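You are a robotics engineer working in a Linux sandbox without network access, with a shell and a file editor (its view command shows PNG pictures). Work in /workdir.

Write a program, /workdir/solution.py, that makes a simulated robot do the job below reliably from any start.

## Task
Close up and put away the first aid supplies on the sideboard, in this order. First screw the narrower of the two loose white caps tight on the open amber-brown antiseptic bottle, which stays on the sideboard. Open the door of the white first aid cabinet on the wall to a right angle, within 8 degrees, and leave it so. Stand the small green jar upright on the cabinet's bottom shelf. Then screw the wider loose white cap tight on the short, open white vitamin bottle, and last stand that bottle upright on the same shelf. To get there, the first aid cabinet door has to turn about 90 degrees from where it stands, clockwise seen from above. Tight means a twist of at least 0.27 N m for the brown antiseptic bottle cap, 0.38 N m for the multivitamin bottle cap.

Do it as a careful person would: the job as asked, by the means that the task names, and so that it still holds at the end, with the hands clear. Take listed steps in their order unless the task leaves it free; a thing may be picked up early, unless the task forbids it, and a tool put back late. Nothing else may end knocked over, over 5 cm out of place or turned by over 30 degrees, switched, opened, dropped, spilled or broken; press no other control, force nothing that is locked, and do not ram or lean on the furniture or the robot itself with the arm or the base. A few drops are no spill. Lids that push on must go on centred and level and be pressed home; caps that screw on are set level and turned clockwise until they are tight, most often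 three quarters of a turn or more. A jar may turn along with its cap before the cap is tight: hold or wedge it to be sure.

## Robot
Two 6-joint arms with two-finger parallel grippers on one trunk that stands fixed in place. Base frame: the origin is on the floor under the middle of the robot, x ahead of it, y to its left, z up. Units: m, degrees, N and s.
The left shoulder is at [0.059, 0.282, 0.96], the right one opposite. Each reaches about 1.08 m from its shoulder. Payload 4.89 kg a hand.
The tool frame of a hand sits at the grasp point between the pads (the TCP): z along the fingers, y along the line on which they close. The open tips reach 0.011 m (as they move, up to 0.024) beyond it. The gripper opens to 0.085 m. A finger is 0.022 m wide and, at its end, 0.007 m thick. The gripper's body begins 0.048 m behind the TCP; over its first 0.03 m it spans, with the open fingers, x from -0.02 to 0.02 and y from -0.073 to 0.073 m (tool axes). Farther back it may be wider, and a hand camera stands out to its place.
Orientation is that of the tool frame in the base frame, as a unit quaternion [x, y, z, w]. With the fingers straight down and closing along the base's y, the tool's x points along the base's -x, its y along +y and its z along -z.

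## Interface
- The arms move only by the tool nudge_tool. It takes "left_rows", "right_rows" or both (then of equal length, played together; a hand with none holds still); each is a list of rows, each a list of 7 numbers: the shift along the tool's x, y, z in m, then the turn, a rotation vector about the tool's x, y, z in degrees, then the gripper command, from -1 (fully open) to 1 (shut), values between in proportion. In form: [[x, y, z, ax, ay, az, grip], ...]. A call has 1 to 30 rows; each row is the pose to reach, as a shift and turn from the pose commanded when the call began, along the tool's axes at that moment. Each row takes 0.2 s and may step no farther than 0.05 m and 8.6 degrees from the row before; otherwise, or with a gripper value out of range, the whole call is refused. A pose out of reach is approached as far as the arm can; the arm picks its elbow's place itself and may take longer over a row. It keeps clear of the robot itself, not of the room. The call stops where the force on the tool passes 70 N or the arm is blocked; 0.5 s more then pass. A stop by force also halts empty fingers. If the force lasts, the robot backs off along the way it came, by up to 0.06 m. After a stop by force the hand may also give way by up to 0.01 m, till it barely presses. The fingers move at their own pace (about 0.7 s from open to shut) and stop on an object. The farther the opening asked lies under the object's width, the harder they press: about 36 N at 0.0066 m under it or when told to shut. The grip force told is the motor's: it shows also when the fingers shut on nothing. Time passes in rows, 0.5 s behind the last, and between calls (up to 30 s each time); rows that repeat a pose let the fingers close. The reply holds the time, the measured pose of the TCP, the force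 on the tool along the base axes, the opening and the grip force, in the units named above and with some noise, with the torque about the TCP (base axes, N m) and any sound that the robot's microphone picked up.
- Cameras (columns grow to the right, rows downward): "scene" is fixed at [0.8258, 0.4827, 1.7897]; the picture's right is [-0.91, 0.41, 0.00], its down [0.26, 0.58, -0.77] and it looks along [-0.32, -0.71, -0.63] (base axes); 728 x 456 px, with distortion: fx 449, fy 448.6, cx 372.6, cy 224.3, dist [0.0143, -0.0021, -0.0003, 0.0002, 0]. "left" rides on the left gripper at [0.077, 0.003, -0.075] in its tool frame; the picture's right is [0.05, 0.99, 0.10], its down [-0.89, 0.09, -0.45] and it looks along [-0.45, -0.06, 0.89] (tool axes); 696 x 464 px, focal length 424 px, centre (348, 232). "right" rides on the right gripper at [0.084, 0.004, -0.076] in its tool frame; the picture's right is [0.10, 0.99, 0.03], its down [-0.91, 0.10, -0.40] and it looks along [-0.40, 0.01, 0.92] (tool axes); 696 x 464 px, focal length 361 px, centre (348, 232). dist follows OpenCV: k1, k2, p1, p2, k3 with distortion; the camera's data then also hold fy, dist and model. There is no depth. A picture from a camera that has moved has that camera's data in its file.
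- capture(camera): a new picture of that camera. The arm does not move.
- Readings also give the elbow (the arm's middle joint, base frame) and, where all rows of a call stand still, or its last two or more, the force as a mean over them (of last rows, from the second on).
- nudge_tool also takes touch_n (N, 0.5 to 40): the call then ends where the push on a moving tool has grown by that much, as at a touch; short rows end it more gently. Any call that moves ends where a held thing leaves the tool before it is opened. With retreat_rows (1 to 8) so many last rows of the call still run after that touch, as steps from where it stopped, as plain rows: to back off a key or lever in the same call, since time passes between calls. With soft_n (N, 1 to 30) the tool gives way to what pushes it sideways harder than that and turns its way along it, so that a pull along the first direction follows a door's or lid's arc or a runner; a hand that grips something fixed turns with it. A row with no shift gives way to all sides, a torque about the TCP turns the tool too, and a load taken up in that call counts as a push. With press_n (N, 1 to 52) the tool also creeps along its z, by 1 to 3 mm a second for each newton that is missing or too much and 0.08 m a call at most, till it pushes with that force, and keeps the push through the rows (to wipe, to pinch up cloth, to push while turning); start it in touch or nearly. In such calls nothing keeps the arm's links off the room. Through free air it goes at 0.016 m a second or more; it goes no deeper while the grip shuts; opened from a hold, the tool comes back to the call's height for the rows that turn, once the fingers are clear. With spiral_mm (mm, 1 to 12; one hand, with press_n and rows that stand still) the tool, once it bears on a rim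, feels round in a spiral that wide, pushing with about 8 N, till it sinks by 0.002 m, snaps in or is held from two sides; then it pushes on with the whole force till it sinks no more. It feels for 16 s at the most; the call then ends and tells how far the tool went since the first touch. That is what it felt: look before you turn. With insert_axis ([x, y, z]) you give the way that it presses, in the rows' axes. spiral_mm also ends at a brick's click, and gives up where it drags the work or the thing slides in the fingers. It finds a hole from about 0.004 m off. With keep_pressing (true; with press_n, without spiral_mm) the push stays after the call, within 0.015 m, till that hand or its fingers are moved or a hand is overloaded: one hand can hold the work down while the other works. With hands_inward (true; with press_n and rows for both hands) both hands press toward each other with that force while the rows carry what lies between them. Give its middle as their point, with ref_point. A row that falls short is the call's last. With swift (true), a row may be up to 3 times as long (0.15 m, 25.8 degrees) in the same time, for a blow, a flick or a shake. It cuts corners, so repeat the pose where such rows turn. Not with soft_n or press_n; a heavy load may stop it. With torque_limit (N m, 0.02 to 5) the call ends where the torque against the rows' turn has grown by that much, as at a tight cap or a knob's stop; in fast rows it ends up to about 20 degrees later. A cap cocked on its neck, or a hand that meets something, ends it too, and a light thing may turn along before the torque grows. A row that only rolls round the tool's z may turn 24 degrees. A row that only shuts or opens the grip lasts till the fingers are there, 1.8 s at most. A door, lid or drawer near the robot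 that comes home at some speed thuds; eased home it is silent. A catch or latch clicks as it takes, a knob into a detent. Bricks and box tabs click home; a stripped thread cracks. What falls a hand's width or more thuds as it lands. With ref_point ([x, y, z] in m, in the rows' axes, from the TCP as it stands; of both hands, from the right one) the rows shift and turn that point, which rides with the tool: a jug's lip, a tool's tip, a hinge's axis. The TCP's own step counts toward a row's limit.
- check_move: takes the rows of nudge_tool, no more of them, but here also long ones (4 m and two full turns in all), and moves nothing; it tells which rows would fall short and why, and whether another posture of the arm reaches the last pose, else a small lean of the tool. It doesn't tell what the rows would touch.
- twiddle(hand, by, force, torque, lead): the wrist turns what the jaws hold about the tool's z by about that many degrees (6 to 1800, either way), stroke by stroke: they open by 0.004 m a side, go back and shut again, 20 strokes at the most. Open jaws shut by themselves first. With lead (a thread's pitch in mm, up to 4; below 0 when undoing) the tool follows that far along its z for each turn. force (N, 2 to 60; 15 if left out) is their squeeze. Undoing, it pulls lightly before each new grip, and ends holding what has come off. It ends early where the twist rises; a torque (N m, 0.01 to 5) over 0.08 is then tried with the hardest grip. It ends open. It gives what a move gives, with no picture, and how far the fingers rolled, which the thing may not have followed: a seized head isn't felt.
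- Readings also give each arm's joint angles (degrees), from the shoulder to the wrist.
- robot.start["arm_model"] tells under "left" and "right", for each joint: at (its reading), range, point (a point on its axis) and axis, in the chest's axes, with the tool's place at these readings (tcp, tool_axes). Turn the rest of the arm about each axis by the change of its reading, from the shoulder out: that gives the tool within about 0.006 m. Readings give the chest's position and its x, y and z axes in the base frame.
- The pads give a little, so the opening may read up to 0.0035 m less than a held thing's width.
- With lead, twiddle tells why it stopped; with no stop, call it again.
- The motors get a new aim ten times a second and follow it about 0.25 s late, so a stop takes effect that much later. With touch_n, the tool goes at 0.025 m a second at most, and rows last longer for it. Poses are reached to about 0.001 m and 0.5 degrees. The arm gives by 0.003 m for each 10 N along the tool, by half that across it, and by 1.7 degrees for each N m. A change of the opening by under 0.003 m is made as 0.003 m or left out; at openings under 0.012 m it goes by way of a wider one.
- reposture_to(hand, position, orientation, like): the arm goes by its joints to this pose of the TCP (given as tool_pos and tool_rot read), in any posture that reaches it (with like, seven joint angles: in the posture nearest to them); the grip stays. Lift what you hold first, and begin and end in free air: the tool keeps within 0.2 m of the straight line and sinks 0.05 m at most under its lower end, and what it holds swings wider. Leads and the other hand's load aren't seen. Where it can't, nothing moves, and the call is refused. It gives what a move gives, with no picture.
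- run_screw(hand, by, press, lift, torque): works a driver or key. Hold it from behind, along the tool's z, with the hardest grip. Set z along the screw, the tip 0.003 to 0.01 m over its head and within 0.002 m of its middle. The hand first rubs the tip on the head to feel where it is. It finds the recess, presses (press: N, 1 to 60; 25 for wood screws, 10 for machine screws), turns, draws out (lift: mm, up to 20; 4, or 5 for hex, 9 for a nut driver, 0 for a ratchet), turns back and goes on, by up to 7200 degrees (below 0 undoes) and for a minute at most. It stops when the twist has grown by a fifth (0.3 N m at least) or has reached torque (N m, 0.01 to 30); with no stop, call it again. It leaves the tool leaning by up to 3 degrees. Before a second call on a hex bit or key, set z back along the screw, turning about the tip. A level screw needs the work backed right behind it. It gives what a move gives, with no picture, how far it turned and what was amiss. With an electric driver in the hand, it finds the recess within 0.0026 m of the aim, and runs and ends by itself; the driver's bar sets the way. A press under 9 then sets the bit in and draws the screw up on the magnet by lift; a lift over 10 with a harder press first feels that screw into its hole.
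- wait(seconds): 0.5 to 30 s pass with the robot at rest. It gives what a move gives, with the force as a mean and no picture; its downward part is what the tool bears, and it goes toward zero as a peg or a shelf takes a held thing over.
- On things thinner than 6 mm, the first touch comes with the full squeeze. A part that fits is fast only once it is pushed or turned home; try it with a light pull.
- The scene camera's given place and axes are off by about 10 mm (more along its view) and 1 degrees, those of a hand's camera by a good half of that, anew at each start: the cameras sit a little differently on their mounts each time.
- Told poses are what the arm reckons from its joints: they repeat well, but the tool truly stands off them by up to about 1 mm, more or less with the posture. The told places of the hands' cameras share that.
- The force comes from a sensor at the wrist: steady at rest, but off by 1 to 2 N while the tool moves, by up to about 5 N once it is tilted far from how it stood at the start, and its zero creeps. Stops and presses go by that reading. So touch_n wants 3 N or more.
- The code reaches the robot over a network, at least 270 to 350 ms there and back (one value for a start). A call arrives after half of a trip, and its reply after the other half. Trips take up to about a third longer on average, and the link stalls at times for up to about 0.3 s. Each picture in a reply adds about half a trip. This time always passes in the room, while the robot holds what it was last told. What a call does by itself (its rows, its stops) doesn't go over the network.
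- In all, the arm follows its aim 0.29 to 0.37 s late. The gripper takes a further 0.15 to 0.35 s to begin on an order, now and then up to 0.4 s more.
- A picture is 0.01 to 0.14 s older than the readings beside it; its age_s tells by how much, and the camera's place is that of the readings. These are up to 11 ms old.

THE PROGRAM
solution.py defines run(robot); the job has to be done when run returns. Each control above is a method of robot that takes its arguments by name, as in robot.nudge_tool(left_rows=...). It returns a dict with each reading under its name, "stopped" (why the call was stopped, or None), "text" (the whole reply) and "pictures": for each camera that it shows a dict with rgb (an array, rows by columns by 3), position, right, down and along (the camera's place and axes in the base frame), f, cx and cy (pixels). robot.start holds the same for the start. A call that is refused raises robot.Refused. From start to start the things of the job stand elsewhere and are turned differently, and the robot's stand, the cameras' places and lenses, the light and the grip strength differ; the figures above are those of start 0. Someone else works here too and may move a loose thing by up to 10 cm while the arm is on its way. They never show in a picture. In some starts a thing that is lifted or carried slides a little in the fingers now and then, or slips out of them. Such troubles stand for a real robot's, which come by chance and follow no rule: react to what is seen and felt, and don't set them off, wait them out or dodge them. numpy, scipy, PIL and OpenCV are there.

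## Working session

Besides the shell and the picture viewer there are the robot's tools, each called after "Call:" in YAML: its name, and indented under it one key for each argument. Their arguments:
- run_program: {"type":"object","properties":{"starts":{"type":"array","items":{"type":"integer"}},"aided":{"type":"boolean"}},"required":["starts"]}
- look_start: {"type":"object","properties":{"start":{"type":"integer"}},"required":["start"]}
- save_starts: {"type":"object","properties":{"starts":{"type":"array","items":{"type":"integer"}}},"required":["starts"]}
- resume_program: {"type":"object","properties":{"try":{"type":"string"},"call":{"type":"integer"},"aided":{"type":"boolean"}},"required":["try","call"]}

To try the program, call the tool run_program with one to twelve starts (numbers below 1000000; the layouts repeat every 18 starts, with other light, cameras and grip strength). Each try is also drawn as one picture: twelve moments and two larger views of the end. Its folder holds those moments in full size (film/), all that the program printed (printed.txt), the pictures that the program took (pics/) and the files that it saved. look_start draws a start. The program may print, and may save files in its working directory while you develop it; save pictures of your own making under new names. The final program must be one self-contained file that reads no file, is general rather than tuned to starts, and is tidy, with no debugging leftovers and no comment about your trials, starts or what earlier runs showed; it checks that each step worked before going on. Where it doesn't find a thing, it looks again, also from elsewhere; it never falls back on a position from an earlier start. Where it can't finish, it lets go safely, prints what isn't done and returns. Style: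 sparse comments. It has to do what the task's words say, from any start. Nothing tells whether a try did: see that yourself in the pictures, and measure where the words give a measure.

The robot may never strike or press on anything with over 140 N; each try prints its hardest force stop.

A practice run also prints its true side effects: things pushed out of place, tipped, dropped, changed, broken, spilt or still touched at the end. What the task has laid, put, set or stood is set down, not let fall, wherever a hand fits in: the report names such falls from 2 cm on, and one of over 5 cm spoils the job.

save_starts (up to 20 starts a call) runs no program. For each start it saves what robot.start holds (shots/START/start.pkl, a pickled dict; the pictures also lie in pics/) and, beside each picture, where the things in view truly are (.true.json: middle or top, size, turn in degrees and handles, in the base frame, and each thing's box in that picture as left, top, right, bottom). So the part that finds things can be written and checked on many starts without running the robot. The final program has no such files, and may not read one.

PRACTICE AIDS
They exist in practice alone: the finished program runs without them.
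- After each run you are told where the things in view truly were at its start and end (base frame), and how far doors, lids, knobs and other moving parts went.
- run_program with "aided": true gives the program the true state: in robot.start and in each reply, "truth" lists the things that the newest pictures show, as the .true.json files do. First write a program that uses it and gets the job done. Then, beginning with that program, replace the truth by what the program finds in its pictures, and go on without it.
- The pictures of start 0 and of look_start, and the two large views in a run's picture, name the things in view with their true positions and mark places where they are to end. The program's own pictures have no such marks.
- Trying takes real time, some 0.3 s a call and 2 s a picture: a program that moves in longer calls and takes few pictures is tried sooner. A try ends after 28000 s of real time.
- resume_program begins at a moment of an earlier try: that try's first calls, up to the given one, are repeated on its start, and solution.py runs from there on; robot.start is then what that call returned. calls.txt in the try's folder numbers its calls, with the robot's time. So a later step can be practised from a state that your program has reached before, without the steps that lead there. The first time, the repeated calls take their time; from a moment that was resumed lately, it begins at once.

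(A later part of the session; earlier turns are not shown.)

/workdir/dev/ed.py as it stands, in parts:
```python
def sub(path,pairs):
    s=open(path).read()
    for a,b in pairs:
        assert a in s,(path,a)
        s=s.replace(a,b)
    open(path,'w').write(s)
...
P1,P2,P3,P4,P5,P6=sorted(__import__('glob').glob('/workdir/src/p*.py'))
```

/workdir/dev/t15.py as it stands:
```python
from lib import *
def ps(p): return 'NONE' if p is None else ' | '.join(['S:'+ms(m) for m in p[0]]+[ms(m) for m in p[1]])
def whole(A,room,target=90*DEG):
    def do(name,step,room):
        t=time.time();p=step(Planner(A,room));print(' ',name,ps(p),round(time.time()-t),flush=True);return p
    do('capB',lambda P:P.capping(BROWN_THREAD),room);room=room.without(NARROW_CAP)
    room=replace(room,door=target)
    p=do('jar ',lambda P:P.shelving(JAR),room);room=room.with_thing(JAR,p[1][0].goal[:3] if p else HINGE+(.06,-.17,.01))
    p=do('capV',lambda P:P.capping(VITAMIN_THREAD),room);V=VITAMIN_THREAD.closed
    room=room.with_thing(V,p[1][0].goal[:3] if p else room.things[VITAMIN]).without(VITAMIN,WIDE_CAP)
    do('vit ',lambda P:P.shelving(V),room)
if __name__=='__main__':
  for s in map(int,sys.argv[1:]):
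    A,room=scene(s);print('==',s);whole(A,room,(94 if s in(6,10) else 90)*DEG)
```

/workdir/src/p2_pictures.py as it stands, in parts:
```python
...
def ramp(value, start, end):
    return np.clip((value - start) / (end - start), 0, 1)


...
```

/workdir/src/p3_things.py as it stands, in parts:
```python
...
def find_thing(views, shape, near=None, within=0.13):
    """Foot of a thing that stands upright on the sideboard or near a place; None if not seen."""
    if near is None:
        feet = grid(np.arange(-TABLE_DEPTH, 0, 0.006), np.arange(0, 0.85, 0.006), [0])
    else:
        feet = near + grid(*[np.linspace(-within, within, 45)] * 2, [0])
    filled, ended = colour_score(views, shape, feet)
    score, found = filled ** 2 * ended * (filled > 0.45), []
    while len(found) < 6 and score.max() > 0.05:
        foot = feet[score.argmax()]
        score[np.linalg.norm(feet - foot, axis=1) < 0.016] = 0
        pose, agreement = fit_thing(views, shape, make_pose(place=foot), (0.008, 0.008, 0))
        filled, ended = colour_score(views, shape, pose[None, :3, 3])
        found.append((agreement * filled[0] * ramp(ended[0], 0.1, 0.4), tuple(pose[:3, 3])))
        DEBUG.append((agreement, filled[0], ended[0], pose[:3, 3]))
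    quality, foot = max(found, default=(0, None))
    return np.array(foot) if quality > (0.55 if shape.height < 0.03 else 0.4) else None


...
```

```bash
cd /workdir && cat src/p5_motion.py && cat dev/h.py dev/e9.py dev/build.sh dev/ed.py
```

```text
# ---------------------------------------------------------------- robot control

class Driver:
    """Moves the arms and takes pictures, in terms of the room frame."""

    def __init__(self, robot):
        self.robot, start = robot, robot.start
        self.arms = [Arm(name, np.add(start["chest position"], start["arm_model"][name]["point"][0]))
                     for name in ("left", "right")]
        self.room = Room(np.eye(4))
        self.mounts, self.woods = {arm.name: np.eye(4) for arm in self.arms}, {}
        self.read(start)
        self.views = [self.as_view(arm, start["pictures"][arm.name]) for arm in self.arms]
        self.lenses = {arm.name: np.linalg.inv(arm.pose) @ view.pose
                       for arm, view in zip(self.arms, self.views)}
        for arm in self.arms:
            arm.aim = arm.pose

    def read(self, reply):
        for arm in self.arms:
            told = {key: np.array(reply[f"{arm.name}_{key}"], float)
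                    for key in ("tool_pos", "tool_rot", "force", "torque", "width", "joint angles")}
            arm.pose = self.room.robot @ make_pose(Rotation.from_quat(told["tool_rot"]).as_matrix(),
                                                   told["tool_pos"])
            arm.joints, arm.width = np.delete(told["joint angles"], 2) * DEG, float(told["width"])
            arm.force = self.room.robot[:3, :3] @ reply.get(f"{arm.name}_mean force", told["force"])
            arm.torque = self.room.robot[:3, :3] @ told["torque"]
        return reply

    def move_frame(self, origin):
        """Put the room frame at a pose that is given in the present room frame."""
        change = np.linalg.inv(origin)
        self.room = replace(self.room, robot=change @ self.room.robot)
        for arm in self.arms:
            arm.base, arm.pose, arm.aim = change @ arm.base, change @ arm.pose, change @ arm.aim
        for view in self.views:
            self.place(view)

    def other(self, arm):
        return self.arms[arm is self.arms[0]]

    def space(self, arm, width):
        other = self.other(arm)
        return Space(arm, self.room, width, other.balls(other.joints, tool_balls(round(other.width, 3))))

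    def place(self, view):
        return view.place(self.room.robot, self.mounts[view.camera], self.woods.get(view.camera))

    def as_view(self, arm, picture, close_up=False):
        hiding = [arm] if close_up else self.arms
        centres, radii = zip(*(a.balls(a.joints, tool_balls(round(a.width, 3))) for a in hiding))
        centres = apply(np.linalg.inv(self.room.robot), np.vstack(centres))
        return self.place(View(arm.name, picture, (centres, np.concatenate(radii))))

    def capture(self, arm, close_up=False):
        return self.as_view(arm, self.robot.capture(camera=arm.name)["pictures"][arm.name], close_up)

    def play(self, arm, poses, **options):
        """Send poses as rows. Tells whether a stop that the options ask for ended the move."""
        grip = float(np.clip(1 - 2 * arm.opening / OPEN, -1, 1))
        for part in np.array_split(np.array(poses), -(-len(poses) // 30)):
            steps = np.linalg.inv(arm.aim) @ part
            turns = Rotation.from_matrix(steps[:, :3, :3]).as_rotvec(degrees=True)
            rows = np.column_stack([steps[:, :3, 3], unwound(turns), np.full(len(part), grip)])
            reply = self.read(self.robot.nudge_tool(**{f"{arm.name}_rows": rows.tolist()}, **options))
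            short = any("out of reach" in key for key in reply)
            arrived = np.allclose(arm.pose, part[-1], 0, (0.008, 0.008, 0.008, 0.0012))
            arm.aim = part[-1] if arrived and not reply["stopped"] else arm.pose
            if short:
                raise Trouble(f"the {arm.name} arm fell short of its aim")
            if reply["stopped"] and not options:
                raise Trouble(reply["stopped"])
            if reply["stopped"]:
                return True
        return False

    def reposture(self, arm, joints):
        pose = np.linalg.inv(self.room.robot) @ arm.forward(joints)
        self.read(self.robot.reposture_to(
            hand=arm.name, position=pose[:3, 3].tolist(), like=np.insert(joints / DEG, 2, 0).tolist(),
            orientation=Rotation.from_matrix(pose[:3, :3]).as_quat().tolist()))
        arm.aim = arm.pose

    def set_opening(self, arm, opening):
        if opening != arm.opening:
            arm.opening = opening
            self.play(arm, [arm.aim])

    def follow(self, arm, joints):
        """Go through rows of joints and come to rest; singularities are crossed by the joints."""
        joints = np.vstack([joints, joints[-1], joints[-1]])
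        singular = (np.abs(posture_measures(np.vstack([arm.joints, joints]))) < 0.95).any(-1)
        for jump, run in itertools.groupby(zip(singular[:-1] | singular[1:], joints), lambda row: row[0]):
            run = np.array([row for _, row in run])
            if jump:
                self.reposture(arm, run[-1])
            else:
                self.play(arm, arm.forward(run))
        arm.aim = arm.pose
        if np.abs(arm.joints - joints[-1]).max() > 20 * DEG:
            raise Trouble(f"the {arm.name} arm took another posture than planned")

    def travel(self, arm, joints, opening):
        """Take the empty hand to these joints by a free way."""
        path = joint_path(self.space(arm, opening), arm.joints, joints)
        if path is None:
            raise NoWay(f"the {arm.name} arm finds no free way")
        arm.opening = opening
        self.follow(arm, paced(arm, path))

    def line(self, arm, *goals, **options):
        return self.play(arm, np.vstack([blend(a, b, eased(row_count(np.array([a, b]), 0.4)))
                                         for a, b in zip((arm.aim, *goals), goals)]), **options)

    def back_off(self, arm, poses):
        """Go along a straight run of poses as far as the way is free."""
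        gaps = self.space(arm, arm.opening).clearance(arm.inverse(poses, posture_of(arm.joints)))
        free = np.logical_and.accumulate(gaps[1:] > max(min(gaps[0], 0.008) - 0.004, -0.03))
        if free.any():
            self.line(arm, poses[free.sum()])

    def creep(self, arm, goal, **options):
        count = int(np.linalg.norm(goal[:3, 3] - arm.aim[:3, 3]) / 0.0015) + 1
        return self.play(arm, blend(arm.aim, goal, np.linspace(0, 1, count + 1)[1:]), **options)

    def viewpoints(self, arm, eye, target, top):
        """Joints that bring the camera near a place, facing a target; the best come first."""
        count = 2500
        spread = np.linspace(0, 1, count)[:, None] ** 2
        eyes = eye + spread * (RANDOM.normal(size=(count, 3)) * (0.12, 0.12, 0.05)
                               + 0.5 * RANDOM.random((count, 1)) * (arm.base[:3, 3] - eye) * (1, 1, 0))
        along = unit(target - eyes)
        right = unit(np.cross(along, top))
        roll = RANDOM.normal(size=count) * 0.9
        lens = make_pose(np.stack([right, np.cross(along, right), along], -1), eyes) @ yaw_pose(roll)
        past_fingers = small_pose([0, 0, 0, -7 * DEG, 0, 0])
        joints = arm.inverse(lens @ past_fingers @ np.linalg.inv(self.lenses[arm.name]), posture_of(arm.joints))
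        links = arm.balls(joints, WRIST_END_BALLS)[0] - eyes[:, None]
        in_picture = ramp(np.sum(unit(links) * along[:, None], -1).max(1), 0.7, 0.95)
        cost = (np.linalg.norm(eyes - eye, axis=1) + 0.04 * np.abs(roll) + 0.5 * in_picture
                + 0.01 * np.linalg.norm(joints - arm.joints, axis=1))
        free = self.space(arm, NARROW).clearance(joints) > 0.03
        if self.room.door:
            sight_lines = np.linspace(eyes, 0.2 * eyes + 0.8 * target, 20)
            free &= self.room.door_distance(sight_lines, self.room.door).min(0) > 0.02
        return joints[free][np.argsort(cost[free])]

    def look(self, arm, eye, target, top):
        """A picture from about that place, with its upper edge towards `top`; None if out of reach."""
        for joints in self.viewpoints(arm, np.array(eye), np.array(target), np.array(top))[:60:20]:
            with suppress(NoWay):
                self.travel(arm, joints, NARROW)
                return self.capture(arm)
        return None

    def park(self, arm):
        if np.abs(arm.joints - arm.rest).max() > 8 * DEG:
            self.travel(arm, arm.rest, NARROW)


def unwound(turns):
    """Rotation vectors in degrees that run on smoothly past a half turn."""
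    turns = turns.copy()
    for k in range(1, len(turns)):
        around = turns[k] - 360 * unit(turns[k])
        if np.linalg.norm(around - turns[k - 1]) < np.linalg.norm(turns[k] - turns[k - 1]):
            turns[k] = around
    return turns


def paced(arm, path, to_joints=np.asarray, pace=1.0):
    """Rows of joints along the corner states of a path, slowing down at each corner."""
    rows = []
    for a, b in zip(path, path[1:]):
        fine = to_joints(np.linspace(a, b, 30))
        if np.isnan(fine).any():
            raise Trouble(f"the way leaves the {arm.name} arm's reach")
        count = row_count(arm.forward(fine), pace, 29 * np.abs(np.diff(fine, axis=0)).max())
        rows.extend(to_joints(a + (b - a) * eased(count)[:, None]))
    return np.reshape(rows, (-1, 6))


def eased(count):
    speed = np.minimum(np.minimum(np.arange(count) + 1, np.arange(count)[::-1] + 0.4), 3)
    return np.cumsum(speed) / speed.sum()


def row_count(poses, pace, joint_sweep=0.0):
    steps = np.linalg.inv(poses[:-1]) @ poses[1:]
    way = len(steps) * np.linalg.norm(steps[:, :3, 3], axis=1).max()
    turn = len(steps) * Rotation.from_matrix(steps[:, :3, :3]).magnitude().max()
    return int(max(way / 0.04, max(turn, joint_sweep) / (7.5 * DEG)) / pace) + 4


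def blend(a, b, shares):
    turn = Rotation.from_matrix(a[:3, :3].T @ b[:3, :3]).as_rotvec()
    return make_pose(a[:3, :3] @ Rotation.from_rotvec(np.outer(shares, turn)).as_matrix(),
                     a[:3, 3] + np.outer(shares, b[:3, 3] - a[:3, 3]))


def resting_joints(arm, other, room):
    """A folded posture well away from the sideboard, the door's swing and the other arm's work."""
    joints = grid(np.arange(-150, 151, 10), [-45, -30], [70, 100], [0], [90], [0]) * DEG
    joints[:, 3] = joints[:, 1] + joints[:, 2]
    joints = joints[posture_measures(joints)[:, 1] > 1.5]
    centres, radii = arm.balls(joints, tool_balls(NARROW))
    lane = np.vstack([np.linspace(other.base[:3, 3], (-0.4, y, 0), 12) for y in (0, 0.45)])
    apart = np.minimum(np.linalg.norm(centres[..., None, :2] - lane[:, :2], axis=-1).min(-1) - 0.15,
                       box_distance(centres, (-0.52, -0.05, -9), (0, 0.55, 9))) - radii
    facing = arm.plane(joints[:, 0])[0] @ unit(((-0.2, 0.3, 0) - arm.base[:3, 3]) * (1, 1, 0))
    score = (np.minimum(apart, 0.2).mean(1) + np.minimum(apart[:, 3:].min(1), 0.15) + 0.01 * facing
             + 20 * np.minimum(Space(arm, room, NARROW, None).clearance(joints), 0.04))
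    return joints[score.argmax()]

import pickle,time,traceback,io,glob,os
np.set_printoptions(precision=4,suppress=True,linewidth=200)
TRUE={BROWN.name:'brown antiseptic bottle',VITAMIN.name:'multivitamin bottle',JAR.name:'green balm jar',NARROW_CAP.name:'brown antiseptic bottle cap',WIDE_CAP.name:'multivitamin bottle cap'}
STD=('tool_pos','tool_rot','_force','_torque','_width','joint angles','elbow','chest','pictures','text','truth','clock','joints allow','so far','stopped in row','mean force')
class Tap:
    def __init__(s,r): s.r=r;s.start=r.start;s.Refused=r.Refused;s.truth={};s.shots=[];s.last=r.start;s.note(r.start);s.n=0;s.loud=False;s.calls={}
    def note(s,o):
        t=o.get('truth') or []
        for x in (t['things'] if isinstance(t,dict) else t): s.truth[x['name']]=x
        if 'left_tool_pos' in o: s.last=o
        return o
    def __getattr__(s,k):
        f=getattr(s.r,k)
        def g(**a):
            s.n+=1;o=s.note(f(**a));s.calls[s.n]=(k,a,{q:v for q,v in o.items() if q not in('pictures','text','truth')});x={q:str(v).split('; the commanded')[0] for q,v in o.items() if v is not None and not any(w in q for w in STD)}
            if x and (s.loud or not any(w in x.get('stopped','') for w in('as was asked','it sank and','amount asked')) or len(x)>1+('it sank' in x['stopped'])): say('#',s.n,k,x,loud=True)
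            return o
        return g
    def capture(s,camera):
        s.n+=1;o=s.note(s.r.capture(camera=camera));p=dict(o['pictures'][camera]);p.update(n=s.n,cam=camera,read={k:v for k,v in s.last.items() if k not in('pictures','text','truth','arm_model')},truth=dict(s.truth));s.shots.append(p);return o
    def save(s):
        pickle.dump((dict(s.start),s.shots),open('shots.pkl','wb'));pickle.dump(s.calls,open('rec.pkl','wb'));open('log.txt','w').write('\n'.join(LOG)+'\n')
def true_foot(job,shape):
    t=job.robot.truth.get(TRUE[shape.name])
    if t: return apply(job.room.robot,np.array([*t['centre'][:2],t['foot_top_z'][0]])),t.get('tilt'),t.get('yaw')
    return np.full(3,np.nan),None,None
LOG=[]
def say(*a,loud=False):
    t=' '.join(' '.join(str(x).split()) for x in a);LOG.append(t)
    if loud: print(t[:160])
def NOTE(kind,*a):
    if kind=='sight':
        job,view,shape,pose,agr,foot=a;tf,tilt,_=true_foot(job,shape);job.robot.shots[-1].update(shape=shape.name,foot=foot,closed=shape.height)
        wood=max(colour_score([view],replace(s,colour='wood',coloured_from=0),f[None])[0][0] for s,f in job.room.things.items())
        say(f'sight #{job.robot.n} {shape.name} agr {agr:.2f} wood {wood:.2f} off',((pose[:3,3]-foot)*1e3).round(1),'err',((pose[:3,3]-tf)*1e3).round(1),tilt)
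    elif kind=='trouble': say('TROUBLE #',a[0].robot.n,str(a[1])[:200],loud=True);keep(a[0],f't{a[0].robot.n}')
    elif kind=='things': say('things',[(s.name[:4],(f*1e3).round().astype(int).tolist(),np.linalg.norm((f-true_foot(a[0],s)[0])*1e3).round(1)) for s,f in a[0].room.things.items()])
    elif kind=='held':
        job,g=a
        if not job.robot.truth: return say('held #',job.robot.n,g.arm.width)
        job.capture(g.arm);job.robot.shots[-1].update(held=g.shape.name,closed=g.shape.height,local=g.local);tf,tilt,_=true_foot(job,g.shape)
        say('held #',job.robot.n,(apply(g.local@np.linalg.inv(g.arm.pose),tf)*1e3).round(1),tilt,g.arm.width)
    elif kind=='plan': say('plan',ps(a[0]))
    else: say(kind,*a)
def gs(g):
    z=g.local[:3,2];return f"{g.arm.name[0]}{tuple(g.posture)} p{round(np.arcsin(-z[2])/DEG)}{'+' if g.local[1,1]<0 else '-'}"
def ms(m): return f"{gs(m.grip)} y{round(m.start[3]/DEG)}>{round(m.goal[3]/DEG)} {m.goal[:2].round(2)} d{np.linalg.norm((m.goal-m.start)[:2]):.2f}"
def ps(p): return 'NONE' if p is None else ' | '.join(['S:'+ms(m) for m in p[0]]+[ms(m) for m in p[1]])
SHAPES={'B':BROWN,'V':VITAMIN,'J':JAR,'n':NARROW_CAP,'w':WIDE_CAP,'Bc':BROWN_THREAD.closed,'Vc':VITAMIN_THREAD.closed}
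def keep(job,name,**more):
    class P(pickle.Pickler):
        def persistent_id(s,o):
            if isinstance(o,Shape): return 'S'+[k for k,v in SHAPES.items() if v==o][0]
            if isinstance(o,Thread): return 'CBROWN_THREAD' if o==BROWN_THREAD else 'CVITAMIN_THREAD'
            if isinstance(o,Arm): return 'A'+o.name
            if isinstance(o,type) and o in (Room,Grip,Move,Swing): return 'C'+o.__name__
    room=replace(job.room,clutter=None if job.room.clutter is None else np.packbits(job.room.clutter<0))
    with open(name+'.pkl','wb') as f: P(f).dump(dict(room=room,arms=[dict(a.__dict__) for a in job.arms],job={k:v for k,v in job.__dict__.items() if k not in('robot','arms','views','room')},more=more))
    say('kept',name,'call',job.robot.n,'t',round(job.robot.last['clock']))
def restore(job,path):
    class U(pickle.Unpickler):
        def persistent_load(s,k): return SHAPES[k[1:]] if k[0]=='S' else job.arms[k=='Aright'] if k[0]=='A' else globals()[k[1:]]
    d=U(open(path,'rb')).load();r=d['room'];job.__dict__.update(d['job'])
    job.room=replace(r,clutter=None if r.clutter is None else distance_field(np.unpackbits(r.clutter)[:np.prod(FIELD_CELLS)].reshape(FIELD_CELLS).astype(bool)))
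    for a,x in zip(job.arms,d['arms']): a.__dict__.update(x)
    return d['more']
def resumed(robot,path):
    robot=Tap(robot);j=Job.__new__(Job);j.robot=robot;j.arms=[Arm('left',[.06,.42,.96]),Arm('right',[.06,-.42,.96])];j.views=[]
    more=restore(j,'/workdir/runs/'+path);j.read(robot.start);return robot,j,more

def run(robot):
    robot=Tap(robot);j=Job(robot);ok='FAILED'
    try:
        for k,(name,step) in enumerate(j.steps()):
            j.attempt(step);keep(j,f'k{k}')
        ok='DONE'
    except Exception: LOG.append(traceback.format_exc());print(''.join(traceback.format_exc().splitlines(True)[-1:]))
    finally: robot.save()
    print(ok,k,'cpu',round(time.process_time()))
#!/bin/bash
# usage: dev/build.sh [extra dev files appended]
cd /workdir && cat src/p*.py "$@" > solution.py && python3 -m py_compile solution.py && wc -l solution.py
def sub(path,pairs):
    s=open(path).read()
    for a,b in pairs:
        assert a in s,(path,a)
        s=s.replace(a,b)
    open(path,'w').write(s)
def between(path,a,b,new):
    s=open(path).read();i=s.index(a);j=s.index(b,i) if b else len(s);open(path,'w').write(s[:i]+new+s[j:])
P1,P2,P3,P4,P5,P6=sorted(__import__('glob').glob('/workdir/src/p*.py'))
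```

```bash
cd /workdir && cat src/p1_geometry.py
```

```text
"""Cap two bottles, open the wall cabinet and stand the supplies on its bottom shelf.

All work is done in a room frame found from the pictures: origin at the back right corner of the
sideboard's top, x into the wall, y to the left, z up. Units are metres and radians. A pose is a
4 x 4 matrix, and most helpers take whole batches of poses or points.
"""
import itertools
from contextlib import contextmanager, suppress
from dataclasses import dataclass, field, replace
from functools import cached_property, lru_cache

import cv2
import numpy as np
from scipy import ndimage
from scipy.optimize import least_squares
from scipy.spatial.distance import cdist
from scipy.spatial.transform import Rotation

DEG = np.pi / 180
AHEAD, LEFT, UP = np.eye(3)
RANDOM = np.random.default_rng(0)

TABLE_DEPTH, TABLE_LENGTH, USUAL_TABLE_HEIGHT = 0.418, 1.4, 0.8

# Cabinet sizes; places are counted from the lower end of the hinge.
DOOR_WIDTH, DOOR_HEIGHT, DOOR_THICKNESS, CABINET_DEPTH = 0.358, 0.456, 0.016, 0.147
KNOB, KNOB_RADIUS = np.array([-0.0255, -0.3128, 0.1825]), 0.016
LETTERING = np.array([0.0, -0.159, 0.329])
PANEL, SHELF_TOP, SHELF_ROOM = 0.012, 0.010, 0.138

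UPPER_ARM, FOREARM, WRIST_SIDE, WRIST_LINK, TOOL_LENGTH = 0.425, 0.392, 0.134, 0.1, 0.242
JOINT_LOW = np.array([-170, -95, 2, -66, -170, -175]) * DEG
JOINT_HIGH = np.array([170, 112, 164, 273, 170, 175]) * DEG
JOINT_RESERVE = np.array([1.5, 2, 12, 2, 26, 6]) * DEG
OPEN, NARROW = 0.085, 0.014
GUARD = 0.026  # the controller keeps this far from the other arm's links


class Trouble(Exception):
    """A step did not work out; it may work after a new look."""


class NoWay(Trouble):
    """No free way was found, and nothing has moved."""


@dataclass(frozen=True)
class Shape:
    """A round thing; its visible outline is given as (radius, height) from the foot upwards."""
    name: str
    radius: float
    height: float
    outline: tuple
    colour: str = "white"
    coloured_from: float = 0.0

    def radius_at(self, z):
        radii, heights = zip(*self.outline)
        return np.interp(z, heights, radii, left=0, right=0)


@dataclass(frozen=True)
class Thread:
    """A cap for a bottle: the height at which it starts to bite and the twist that it needs."""
    cap: Shape
    bottle: Shape
    seat: float
    twist: float

    @cached_property
    def closed(self):
        home = self.seat - 1.1 * PITCH
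        outline = [ring for ring in self.bottle.outline if ring[1] < home] + [(self.bottle.radius_at(home), home - 0.0002)]
        outline += [(radius, home + z) for radius, z in self.cap.outline]
        return replace(self.bottle, height=home + self.cap.height, outline=tuple(outline))


BROWN = Shape("antiseptic bottle", 0.025, 0.132,
              ((0.022, 0), (0.0253, 0.005), (0.0252, 0.085), (0.0228, 0.099), (0.0172, 0.108),
               (0.011, 0.1165), (0.0108, 0.132)), "amber", 0.075)
VITAMIN = Shape("vitamin bottle", 0.026, 0.096,
                ((0.0233, 0), (0.0265, 0.005), (0.0266, 0.06), (0.024, 0.069), (0.0192, 0.078),
                 (0.0192, 0.088)))
JAR = Shape("green jar", 0.0215, 0.054,
            ((0.0188, 0), (0.0212, 0.0035), (0.021, 0.024), (0.016, 0.036), (0.018, 0.04),
             (0.0176, 0.0535)), "green")
NARROW_CAP = Shape("narrow cap", 0.015, 0.016, ((0.015, 0), (0.0152, 0.016)))
WIDE_CAP = Shape("wide cap", 0.022, 0.018, ((0.022, 0), (0.0215, 0.016), (0.0205, 0.018)))
BROWN_THREAD, VITAMIN_THREAD = Thread(NARROW_CAP, BROWN, 0.123, 0.27), Thread(WIDE_CAP, VITAMIN, 0.0845, 0.38)
PITCH = 0.003


# ---------------------------------------------------------------- geometry

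def unit(v):
    return v / np.maximum(np.linalg.norm(v, axis=-1, keepdims=True), 1e-12)


def vector(x, y, z):
    return np.stack(np.broadcast_arrays(x, y, z), -1).astype(float)


def make_pose(rotation=np.eye(3), place=np.zeros(3)):
    pose = np.zeros(np.broadcast_shapes(np.shape(rotation)[:-2], np.shape(place)[:-1]) + (4, 4))
    pose[..., :3, :3], pose[..., :3, 3], pose[..., 3, 3] = rotation, place, 1
    return pose


def yaw_pose(yaw, place=np.zeros(3)):
    c, s = np.cos(yaw), np.sin(yaw)
    return make_pose(np.stack([vector(c, s, 0), vector(-s, c, 0), vector(0 * c, 0, 1)], -1), place)


def small_pose(twist):
    return make_pose(Rotation.from_rotvec(twist[3:]).as_matrix(), twist[:3])


def shifted(pose, by):
    return make_pose(pose[..., :3, :3], pose[..., :3, 3] + by)


def apply(pose, points):
    return np.einsum("...ij,...j->...i", pose[..., :3, :3], points) + pose[..., :3, 3]


def grid(*axes):
    return np.stack(np.meshgrid(*axes, indexing="ij"), -1).reshape(-1, len(axes))


def circle(radius, height, count):
    turn = np.arange(count) * 2 * np.pi / count
    return vector(radius * np.cos(turn), radius * np.sin(turn), height)


def box_distance(points, low, high):
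    over = [np.maximum(low[k] - points[..., k], points[..., k] - high[k]) for k in range(3)]
    outside = np.sqrt(sum(np.maximum(o, 0) ** 2 for o in over))
    return outside + np.minimum(np.maximum.reduce(over), 0)


def post_distance(points, foot, radius, height):
    out = np.hypot(points[..., 0] - foot[0], points[..., 1] - foot[1]) - radius
    over = np.abs(points[..., 2] - foot[2] - height / 2) - height / 2
    return np.hypot(np.maximum(out, 0), np.maximum(over, 0)) + np.minimum(np.maximum(out, over), 0)


# ---------------------------------------------------------------- arm model

def tip_reach(width):
    """How far the fingertips stand beyond the TCP at this opening."""
    return np.sqrt(0.0572 ** 2 - (width / 2 - 0.005) ** 2) - 0.033


def hand_balls(width):
    """Balls (x, y, z, radius) in the tool frame that cover the gripper and its camera."""
    tip, half = tip_reach(width), width / 2
    balls = [(0, 0, z, 0.04) for z in (-0.2, -0.17, -0.14, -0.115)]
    balls += [(0.08, 0, -0.099, 0.02), (0.052, 0, -0.113, 0.012), (0, 0, -0.076, 0.028)]
    for s in (-1, 1):
        knuckle = np.array([0, s * (half + 0.019), tip - 0.05, 0.015])
        root = np.array([0, s * 0.056, 2 * tip - 0.11, 0.016])
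        balls += [*np.linspace(knuckle, root, 3), (0, s * 0.022, -0.078, 0.026),
                  (0, s * (half + 0.009), tip - 0.044, 0.014),
                  (0, s * (half / 2 + 0.011), tip / 2 - 0.062, 0.02)]
        balls += [(-0.043, s * 0.007, z, 0.0125) for z in (-0.094, -0.112)]
        for x in (-1, 1):
            balls += [(x * 0.008, s * (half + 0.004), tip - 0.0035, 0.004),
                      (x * 0.005, s * (half + 0.007), tip - 0.013, 0.0075),
                      (x * 0.005, s * (half + 0.007), tip - 0.027, 0.0075)]
    return np.array(balls)


# Balls over the links: (share of the upper arm, of the forearm, inward, along the wrist, radius).
UPPER_BALLS = ([(0, 0, 0, 0, 0.078), (0, 0, 0.07, 0, 0.066), (0, 0, 0.145, 0, 0.074),
                (1, 0, 0.145, 0, 0.072), (1, 0, 0.08, 0, 0.064), (1, 0, 0.03, 0, 0.058)]
               + [(t, 0, 0.138, 0, 0.056) for t in np.linspace(0.13, 0.87, 8)])
FOREARM_BALLS = [(1, t, 0.007, 0, 0.042) for t in np.linspace(0.03, 0.9, 11)]
WRIST_BALLS = [(1, 1, -0.012, 0, 0.048), (1, 1, 0.035, 0, 0.045), (1, 1, 0.085, 0, 0.045),
               (1, 1, WRIST_SIDE, -0.016, 0.049), (1, 1, WRIST_SIDE, 0.025, 0.045),
               (1, 1, WRIST_SIDE, 0.062, 0.045)]
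LINK_BALLS = np.array(UPPER_BALLS + FOREARM_BALLS + WRIST_BALLS)
WRIST_END_BALLS = np.array([(0, 0, -0.258, 0.049), (0, 0, -0.228, 0.044)])


@lru_cache(64)
def tool_balls(width):
    return np.vstack([WRIST_END_BALLS, hand_balls(width)])


class Arm:
    """Kinematics and last known state of one arm."""

    def __init__(self, name, base):
        self.name, self.side = name, 1 if name == "left" else -1
        self.base_on_robot = self.base = make_pose(place=base)
        self.joints = self.pose = self.aim = self.force = self.torque = self.rest = None
        self.width = self.opening = OPEN

    def plane(self, q1):
        """Forward and outward directions of the plane in which the arm bends."""
        heading = np.arctan2(self.base[1, 0], self.base[0, 0]) - self.side * q1
        c, s = np.cos(heading), np.sin(heading)
        return vector(c, s, 0), self.side * vector(-s, c, 0)

    def chain(self, joints):
        forward, outward = self.plane(joints[..., 0])
        _, q2, q3, q4, q5, q6 = np.moveaxis(joints, -1, 0)[..., None]
        upper = UPPER_ARM * (np.sin(q2) * forward + np.cos(q2) * UP)
        fore = FOREARM * (np.sin(q2 + q3) * forward + np.cos(q2 + q3) * UP)
        dip = q2 + q3 - q4
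        wrist = np.cos(dip) * forward - np.sin(dip) * UP
        z = -np.cos(q5) * outward - np.sin(q5) * (np.sin(dip) * forward + np.cos(dip) * UP)
        x = -wrist * np.cos(q6) + self.side * np.cross(z, wrist) * np.sin(q6)
        tcp = (self.base[:3, 3] + upper + fore - WRIST_SIDE * outward + WRIST_LINK * wrist
               + TOOL_LENGTH * z)
        links = np.stack([upper, fore, -outward, wrist], -2)
        return links, make_pose(np.stack([x, np.cross(z, x), z], -1), tcp)

    def forward(self, joints):
        return self.chain(joints)[1]

    def inverse(self, pose, posture):
        """Joints for a posture (signs of wrist and shoulder); NaN where out of reach."""
        flip, shoulder = posture
        z = pose[..., :3, 2]
        centre = pose[..., :3, 3] - TOOL_LENGTH * z - self.base[:3, 3]
        local = centre @ self.base[:3, :3]
        with np.errstate(invalid="ignore"):
            skew = np.arcsin(WRIST_SIDE / np.hypot(local[..., 0], local[..., 1]))
            q1 = (-self.side * np.arctan2(local[..., 1], local[..., 0])
                  - np.where(shoulder > 0, skew, np.pi - skew))
            forward, outward = self.plane(q1)
            q5 = flip * np.arccos(np.clip(-np.sum(z * outward, -1), -1, 1))
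            dip = np.arctan2(-flip * np.sum(z * forward, -1), -flip * z[..., 2])
            out = np.sum(centre * forward, -1) - WRIST_LINK * np.cos(dip)
            high = centre[..., 2] + WRIST_LINK * np.sin(dip)
            q3 = np.arccos((out ** 2 + high ** 2 - UPPER_ARM ** 2 - FOREARM ** 2)
                           / (2 * UPPER_ARM * FOREARM))
        q2 = np.arctan2(out, high) - np.arctan2(FOREARM * np.sin(q3),
                                                UPPER_ARM + FOREARM * np.cos(q3))
        wrist = np.cos(dip)[..., None] * forward - np.sin(dip)[..., None] * UP
        x = pose[..., :3, 0]
        q6 = np.arctan2(self.side * np.sum(np.cross(z, wrist) * x, -1), -np.sum(wrist * x, -1))
        middle = (JOINT_LOW + JOINT_HIGH) / 2
        joints = np.stack([q1, q2, q3, q2 + q3 - dip, q5, q6], -1)
        joints = (joints - middle + np.pi) % (2 * np.pi) - np.pi + middle
        usable = within_limits(joints) & (np.abs(posture_measures(joints)) > 1).all(-1)
        return np.where(usable[..., None], joints, np.nan)

    def balls(self, joints, on_tool):
        """Centres and radii of the balls over the links, then of those on the tool."""
        links, tool = self.chain(joints)
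        moved = on_tool[:, :3] @ np.swapaxes(tool[..., :3, :3], -1, -2) + tool[..., None, :3, 3]
        centres = np.concatenate([self.base[:3, 3] + LINK_BALLS[:, :4] @ links, moved], -2)
        return centres, np.concatenate([LINK_BALLS[:, 4], on_tool[:, 3]])


def within_limits(joints):
    return ((joints > JOINT_LOW + JOINT_RESERVE) & (joints < JOINT_HIGH - JOINT_RESERVE)).all(-1)


def posture_measures(joints):
    """Signed distances from the wrist and shoulder singularities; under 1 is too near."""
    _, q2, q3, q4, q5, _ = np.moveaxis(joints, -1, 0)
    out = UPPER_ARM * np.sin(q2) + FOREARM * np.sin(q2 + q3) + WRIST_LINK * np.cos(q2 + q3 - q4)
    return np.stack([q5 / (12 * DEG), out / 0.06], -1)


def posture_of(joints):
    return tuple(np.sign(posture_measures(joints)))


# ---------------------------------------------------------------- room model

CELL = 0.004
FIELD_CORNER = np.array([-0.5, -0.08, 0.0])
FIELD_CELLS = (126, 251, 76)
TALLEST_CLUTTER = 0.24


def distance_field(filled):
    return (ndimage.distance_transform_edt(~filled) - 0.5) * CELL


@dataclass(frozen=True)
class Room:
    """What is known of the surroundings. Whatever has not been seen yet counts as blocked."""
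    robot: np.ndarray
    hinge: np.ndarray = None
    door: float = 0.0
    clutter: np.ndarray = None
    things: dict = field(default_factory=dict)
    shelf_boxes: tuple = ()

    def where(self, shape):
        if shape not in self.things:
            raise Trouble(f"the {shape.name} is not to be seen")
        return self.things[shape]

    def without(self, *shapes):
        return replace(self, things={s: p for s, p in self.things.items() if s not in shapes})

    def with_thing(self, shape, foot):
        return replace(self, things={**self.things, shape: np.asarray(foot, float)})

    @cached_property
    def boxes(self):
        seen_to = 0 if self.clutter is None else FIELD_CORNER[1] + CELL * FIELD_CELLS[1] - 0.06
        boxes = [((0, -9, -9), (9, 9, 9)),
                 ((-TABLE_DEPTH - 0.025, 0, -9), (0, TABLE_LENGTH, -0.06)),
                 ((-TABLE_DEPTH, seen_to, 0), (0, TABLE_LENGTH, TALLEST_CLUTTER))]
        if self.hinge is None:
            return boxes + [((-0.2, -9, TALLEST_CLUTTER), (0, 9, 9))]
        front, wide, high = DOOR_THICKNESS, DOOR_WIDTH + 0.002, DOOR_HEIGHT + 0.002
        carcass = [((front, -wide, -0.002), (1, 0.002, SHELF_TOP)),
                   ((front, -wide, SHELF_TOP + SHELF_ROOM), (1, 0.002, high)),
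                   ((front, -wide, 0), (1, PANEL - wide, high)),
                   ((front, -2 * PANEL, 0), (1, 0.002, high)), *self.shelf_boxes]
        return boxes + [(self.hinge + low, self.hinge + top) for low, top in carcass]

    def door_distance(self, points, angle, knob=True):
        local = apply(yaw_pose(angle), points - self.hinge)
        gap = box_distance(local, (0, -DOOR_WIDTH, 0), (DOOR_THICKNESS, 0, DOOR_HEIGHT))
        return np.minimum(gap, np.linalg.norm(local - KNOB, axis=-1) - 0.018) if knob else gap

    def door_balls(self):
        centres = grid([DOOR_THICKNESS / 2], np.linspace(0.01 - DOOR_WIDTH, 0, 16), np.linspace(0.01, 0.25, 11))
        return apply(yaw_pose(-self.door, self.hinge), centres), np.full(len(centres), 0.018)

    def loose_distance(self, points):
        gaps = [post_distance(points, foot, shape.radius, shape.height + 0.004)
                for shape, foot in self.things.items()]
        if self.clutter is not None:
            index = (points - FIELD_CORNER) / CELL
            inside = np.clip(index, 0, np.array(FIELD_CELLS) - 1)
            near = self.clutter[tuple(np.moveaxis(np.rint(inside).astype(int), -1, 0))]
            gaps.append(near + 0.7 * CELL * np.abs(index - inside).max(-1))
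        return np.minimum.reduce(gaps + [np.ones(points.shape[:-1])])

    def fixed_distance(self, points):
        return np.minimum.reduce([box_distance(points, *box) for box in self.boxes])

    def trunk_distance(self, points):
        local = apply(np.linalg.inv(self.robot), points)
        return np.minimum.reduce([box_distance(local, (-0.15, -0.57, 0), (0.15, 0.57, 0.8)),
                                  post_distance(local, (-0.1, 0, 0.8), 0.04, 0.75),
                                  box_distance(local, (-0.13, -0.11, 1.45), (0.05, 0.11, 1.64))])


@dataclass(frozen=True)
class Space:
    """The room as one arm meets it. `low` is for hands whose grip keeps them off the sideboard."""
    arm: Arm
    room: Room
    width: float
    other: tuple
    load: np.ndarray = None
    low: bool = False

    def clearance(self, joints, door=None):
        """Least gap for each row of joints, -1 for NaN. With door angles, the knob is held."""
        gaps = np.full(joints.shape[:-1], -1.0)
        valid = np.isfinite(joints).all(-1)
        angles = np.broadcast_to(self.room.door if door is None else door, valid.shape)[valid]
        joints = joints[valid]
        parts = [self.gaps(joints[k:k + 400], angles[k:k + 400, None], door is None)
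                 for k in range(0, len(joints), 400)]
        gaps[valid] = np.concatenate(parts or [[]])
        return gaps

    def gaps(self, joints, door, knob):
        own = tool_balls(self.width)
        centres, radii = self.arm.balls(joints, own if self.load is None else np.vstack([own, self.load]))
        gap = box_distance(centres, (-TABLE_DEPTH, 0, -9), (0, TABLE_LENGTH, 0))
        if self.low:
            hand = slice(len(LINK_BALLS), len(LINK_BALLS) + len(own))
            gap[:, hand] += (gap[:, hand] > own[:, 3] + 0.002) | (own[:, 2] > -0.02)
            gap[:, hand.stop:] = 1
        gap = np.minimum.reduce([gap, self.room.fixed_distance(centres), self.room.loose_distance(centres),
                                 self.room.trunk_distance(centres) - 0.01])
        if self.room.hinge is not None:
            gap = np.minimum(gap, self.room.door_distance(centres, door, knob))
        if self.other is not None:
            near = box_distance(centres, self.other[0].min(0), self.other[0].max(0)) < 0.14 + radii
            hands = (np.nonzero(near)[1] >= len(LINK_BALLS))[:, None]
            apart = cdist(centres[near], self.other[0]) - self.other[1]
            apart[:, len(LINK_BALLS):] += GUARD * hands
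            gap[near] = np.minimum(gap[near], apart.min(-1) - GUARD - 0.002)
        least = (gap - radii).min(-1)
        upper, fore = len(UPPER_BALLS), len(UPPER_BALLS) + len(FOREARM_BALLS)
        for a, b in ((slice(upper), slice(fore, None)), (slice(upper, fore), slice(len(LINK_BALLS) + 2, None))):
            square = ((centres[:, a] ** 2).sum(-1)[:, :, None] + (centres[:, b] ** 2).sum(-1)[:, None]
                      - 2 * centres[:, a] @ np.swapaxes(centres[:, b], 1, 2))
            apart = np.sqrt(np.abs(square)) - radii[a, None] - radii[b]
            least = np.minimum(least, 2 * (apart.min((1, 2)) - 0.02))
        return least


# ---------------------------------------------------------------- path search

class Search:
    """Two-tree random search through any set of coordinates that can be turned into joints."""

    def __init__(self, space, low, high, scale, to_joints=np.asarray):
        self.space, self.to_joints = space, to_joints
        self.low, self.high, self.scale = np.array(low), np.array(high), np.array(scale)
        self.margin, self.ends, self.crossings = 0.0, [], None

    def length(self, path):
        return np.linalg.norm(np.diff(path, axis=0) * self.scale, axis=1).sum()

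    def advance(self, a, b):
        """The farthest free state on the way from a to b, and whether that is b."""
        states = np.linspace(a, b, int(self.length([a, b]) / max(self.margin, 0.008)) + 3)
        joints = self.to_joints(states)
        margin = np.full(len(states), self.margin)
        for end, gap in self.ends:
            away = np.linalg.norm((states - end) * self.scale, axis=1)
            margin = np.minimum(margin, gap - 0.001 + 0.1 * np.maximum(away - 0.02, 0))
        step = np.abs(np.diff(joints, axis=0)).max(-1)
        measures = posture_measures(joints)
        singular = np.abs(measures[1:]) < 1
        # A singularity is crossed only where the goal asks for it, and briskly.
        brisk = self.crossings & (np.abs(np.diff(measures, axis=0)) > 3 * step[:, None])
        free = (self.space.clearance(joints[1:]) >= margin[1:]) & (step < 0.3) & (brisk | ~singular).all(-1)
        stops = np.flatnonzero(np.logical_and.accumulate(free) & ~singular.any(-1)) + 1
        if len(stops) and stops[-1] == len(step):
            return b, True
        return states[stops[-2]] if len(stops) > 1 else a, False

    def grow(self, start, goal, tries):
        trees = [([start], [None]), ([goal], [None])]
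        for turn in range(tries):
            target, tips = RANDOM.uniform(self.low, self.high), []
            for states, parents in (trees[turn % 2], trees[1 - turn % 2]):
                near = np.argmin(np.linalg.norm((np.array(states) - target) * self.scale, axis=1))
                if not tips:
                    moved = RANDOM.random(len(start)) < RANDOM.choice([0.5, 1])
                    target = states[near] + (target - states[near]) * moved * RANDOM.uniform(0.2, 0.8)
                target, arrived = self.advance(states[near], target)
                if self.length([states[near], target]) < 0.005 and not (arrived and tips):
                    break
                states.append(target)
                parents.append(near)
                tips.append(arrived)
            if tips[1:] == [True]:
                return branch(*trees[0])[::-1] + branch(*trees[1])[1:]
        return None

    def shorten(self, path):
        for _ in range(60):
            if len(path) < 3:
                break
            i, j = sorted(RANDOM.choice(len(path) - 1, 2, replace=False))
            a = path[i] + (path[i + 1] - path[i]) * RANDOM.random()
            b = path[j] + (path[j + 1] - path[j]) * RANDOM.random()
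            if (self.length([a, b]) < 0.95 * self.length([a, *path[i + 1:j + 1], b])
                    and (np.abs(posture_measures(self.to_joints(a))) > 1).all() and self.advance(a, b)[1]):
                path = path[:i + 1] + [a, b] + path[j + 1:]
        short, i = [path[0]], 0
        while i < len(path) - 1:
            i = next((j for j in range(len(path) - 1, i + 1, -1) if self.advance(path[i], path[j])[1]), i + 1)
            short.append(path[i])
        return short

    def path(self, start, goal, margins, tries=400, choice=3):
        """Corner states of a free path that keeps the first of the margins it can; else None."""
        ends = self.to_joints(np.array([start, goal]))
        gaps, measures = self.space.clearance(ends), posture_measures(ends)
        if gaps[0] < -0.02 or gaps[1] < -0.002:
            return None
        self.ends = list(zip((start, goal), gaps))
        self.crossings = measures[0] * np.sign(measures[1]) < 1
        for self.margin in margins:
            if self.advance(start, goal)[1]:
                return [start, goal]
            found = []
            while len(found) < choice and (path := self.grow(start, goal, tries)):
                found.append(self.shorten(path))
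            if found:
                return min(found, key=self.length)
        return None


def branch(states, parents):
    path, k = [], len(states) - 1
    while k is not None:
        path.append(states[k])
        k = parents[k]
    return path


def joint_path(space, start, goal, quick=False):
    search = Search(space, JOINT_LOW + JOINT_RESERVE, JOINT_HIGH - JOINT_RESERVE,
                    (0.7, 0.7, 0.5, 0.28, 0.26, 0.1))
    return search.path(start, goal, (0.014,), 300, 1) if quick else search.path(start, goal, (0.035, 0.02, 0.012, 0.01))
```

```bash
cd /workdir && cat dev/t25.py; cat dev/t17.py | head -70; grep -n "def find_door_angle" -A32 src/p2_pictures.py
```

```text
from lib import *
import re
from multiprocessing import Pool
def one(run):
    j=revive(run+'/k0.pkl');V=shots_of(j,run);vs=[v for v in V.values() if 'shape' not in v.p and 'held' not in v.p and v.pose[2,2]<-.4];tours=[[vs[0]]];out=[]
    for v in vs[1:]:
        if v.camera=='left' and tours[-1][-1].camera=='right': tours.append([])
        tours[-1].append(v)
    for t in tours[:3]:
        if len(t)<5: continue
        T=t[-1].true;room=replace(j.room,door=t[-1].p['truth']['first aid cabinet door']['now']*DEG);[v.mask(*room.door_balls()) for v in t]
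        for sh in(BROWN,VITAMIN,JAR,NARROW_CAP,WIDE_CAP):
            if sh is BROWN and T[NARROW_CAP.name][2]>.1: sh=BROWN_THREAD.closed
            if sh is VITAMIN and T[WIDE_CAP.name][2]>.05: sh=VITAMIN_THREAD.closed
            DEBUG.clear();find_thing(t,sh);good=[d for d in DEBUG if np.linalg.norm(d[3]-T[sh.name])<.004];bad=[d for d in DEBUG if np.linalg.norm(d[3]-T[sh.name])>.06]
            q=lambda d:d[0]*d[1]*ramp(d[2],.1,.4);k=sh.name+str(round(sh.height,3))
            if T[sh.name][2]<.01: out.append((k,1,*max(good,key=q,default=(0,0,0))[:3],run,t[-1].p['n']))
            if bad: out.append((k,0,*max(bad,key=q)[:3],run,t[-1].p['n']))
    return out
runs=[r for r in sorted(os.listdir('/workdir/runs')) if r[:3] in sys.argv[1:]]
X=sum(Pool(2).map(one,runs),[])
for k in sorted({x[0] for x in X}):
    for g in(1,0):
        L=sorted([x for x in X if x[:2]==(k,g)],key=lambda x:x[2]*x[3]*ramp(x[4],.1,.4)*(2*g-1))
        print(k,'true' if g else 'false',len(L),' | '.join(f'{x[2]:.2f} {x[3]:.2f} {x[4]:.2f} {x[5][1:3]}_{x[5][9:]}#{x[6]}' for x in L[:4]))
from mock import *
import lib
from t15 import ps
def NOTE(kind,*a):
    if kind=='plan': print(' plan',ps(a[0]),flush=True)
    if kind in('swing','trouble'): print(' ',kind,*a,flush=True)
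lib.NOTE=NOTE;lib.is_gone=lambda *a:False;lib.fit_thing=lambda v,s,p,sp:(p,1)
class MJ(Job):
    def survey(j):
        A,room=scene(j.s);j.move_frame(np.linalg.inv(room.robot));j.room=replace(room,clutter=None)
        for a,b in zip(j.arms,A): a.rest=b.rest
        j.room=room
    def sight(j,view,shape,foot): return foot+np.r_[RANDOM.normal(size=2)*.001,0]
    def clasp(j,arm,r,name): j.set_opening(arm,2*r)
    def creep(j,arm,goal,**o): Job.creep(j,arm,shifted(goal,.0085*UP*(o['touch_n']==4)),**o);return o['touch_n']==4
    def screw(j,th,m,state):
        j.clasp(m.grip.arm,th.cap.radius,'');j.play(m.grip.arm,m.grip.pose(np.linspace(state,m.goal,36)))
    def look_with_either(j,look,name):
        v=Job.look_with_either(j,look,name);lib.find_door_angle=lambda *a:j.room.door;print('  look',name,v.eye.round(2));return v
    def check_shelf(j): j.look_with_either(SHELF_LOOK,'shelf')
if __name__=='__main__':
  for s in map(int,sys.argv[1:]):
    m=Mock(start(s));j=MJ(m);j.s=s;t=time.time();print('==',s)
    try:
        for name,step in j.steps(): step()
    except Exception: print(''.join(traceback.format_exc().splitlines(True)[-12:]))
    print(s,'cpu',round(time.time()-t),'sim',round(m.t),m.calls,flush=True)
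287:def find_door_angle(view, hinge, expected):
288-    """Angle at which the door's free edges show. A shut door is told from the carcass by its knob."""
289-    edges, knob, near = slice(120), slice(160, None), max(expected, 14 * DEG)
290-    for low, high, part in ((near - 6 * DEG, near + 6 * DEG, edges), (8 * DEG, 106 * DEG, edges), (0, 8 * DEG, knob)):
291-        angles = np.arange(low, high, 0.2 * DEG)
292-        outlines = [(view, points[part], normals[part])
293-                    for _, points, normals in (door_outline(hinge, angle, view) for angle in angles)]
294-        best = np.argmax([edge_score(*outline).sum() for outline in outlines])
295-        offset, strength, pixel = edge_offsets(*outlines[best])
296-        agrees = ramp(np.nan_to_num(strength), 0.03, 0.1) * (np.abs(offset) < 2.5 * pixel)
297-        if agrees.sum() > 0.55 * (np.isfinite(strength).sum() + 10):
298-            return angles[best]
299-    raise Trouble("the door's outline is unclear")
300-
301-
302-def shelf_contents(view, hinge):
303-    """Boxes round the stretches of the bottom shelf that show coloured things or are not in view."""
304-    across = np.arange(2 * PANEL - DOOR_WIDTH, 0, 0.002)
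305-    pixels = view.project(hinge + vector(0.06, across[:, None], np.arange(0.025, 0.09, 0.002)))
306-    seen, tint = view.sees(pixels), sample(cv2.blur(view.tones, (3, 3)), pixels)[..., 1:]
307-    if seen.mean() < 0.5:
308-        raise Trouble("the bottom shelf is not in view")
309-    coloured = seen & (np.linalg.norm(tint - np.median(tint[seen], 0), axis=-1) > 0.2)
310-    taken = ndimage.binary_dilation((coloured.mean(1) > 0.1) | (seen.mean(1) < 0.3), iterations=2)
311-    return tuple(((0.05, across[part.start], 0), (1, across[part.stop - 1], 0.125))
312-                 for part, in ndimage.find_objects(ndimage.label(taken)[0]))
```

```bash
cd /workdir/dev && python3 - <<'E'
from ed import *
sub(P3,[("agreement * filled[0] * ramp(ended[0], 0.1, 0.4)","agreement * ramp(filled[0], 0.25, 0.6) * ramp(ended[0], 0.1, 0.4)"),
("    return np.array(foot) if quality > (0.55 if shape.height < 0.03 else 0.4) else None","    needed = 0.35 if shape.colour != \"white\" else 0.6 if shape.height < 0.03 else 0.47\n    return np.array(foot) if quality > needed else None")])
E
cd /workdir && dev/build.sh dev/h.py dev/e9.py && cd dev && (timeout 500 python3 t17.py 2 9 2>&1 | cut -c1-170 | tail -30)
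```

```text
2028 solution.py
== 2
 plan l(1, 1) p22- y20>-20 [-0.26  0.34] d0.07 n2 z0.01 | r(1, 1) p80- y-40>-20 [-0.26  0.34] d0.15 n3 z0.19 | r(1, 1) p90- y40>-80 [-0.26  0.34] d0.00 n0 z0.00
 plan r(-1, 1) p21+ y0>0 [-0.09  0.16] d0.33 n5 z0.36
  swing left (1, 1) False [[0.0, -28.0], [91.0, 49.0]]
  look door [-0.75 -0.    0.52]
  look shelf [-0.5   0.2   0.44]
 plan r(-1, 1) p21+ y0>0 [-0.09  0.16] d0.33 n5 z0.36
 plan l(-1, 1) p8+ y-40>-40 [-0.33  0.31] d0.22 n4 z0.01 | r(1, 1) p90- y-50>-50 [-0.33  0.31] d0.11 n3 z0.15 | r(1, 1) p90- y20>-100 [-0.33  0.31] d0.00 n0 z0.00
 plan r(1, 1) p28- y-10>0 [-0.09  0.25] d0.25 n3 z0.35
  look door [-0.79 -0.01  0.49]
2 cpu 67 sim 362 113
== 9
 plan l(-1, 1) p12+ y-10>0 [-0.26  0.31] d0.08 n2 z0.01 | r(1, 1) p90- y-120>-120 [-0.26  0.31] d0.14 n3 z0.19 | r(1, 1) p90- y60>-70 [-0.26  0.31] d0.00 n0 z0.00
 plan r(-1, 1) p21+ y0>0 [-0.09  0.25] d0.28 n4 z0.36
  swing left (1, 1) False [[0.0, -7.0], [91.0, 49.0]]
  look door [-0.76 -0.02  0.5 ]
  look shelf [-0.5   0.2   0.44]
 plan r(-1, 1) p21+ y0>0 [-0.09  0.25] d0.28 n4 z0.36
 plan l(-1, 1) p15+ y-10>-20 [-0.36  0.07] d0.16 n2 z0.01 | r(1, 1) p70+ y-160>-160 [-0.36  0.07] d0.14 n3 z0.15 | r(1, 1) p80+ y-140>-260 [-0.36  0.07] d0.00 n0 z0.00
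 plan r(-1, 1) p15+ y-20>6 [-0.09  0.17] d0.28 n3 z0.35
  look door [-0.75 -0.01  0.5 ]
9 cpu 81 sim 382 117
```

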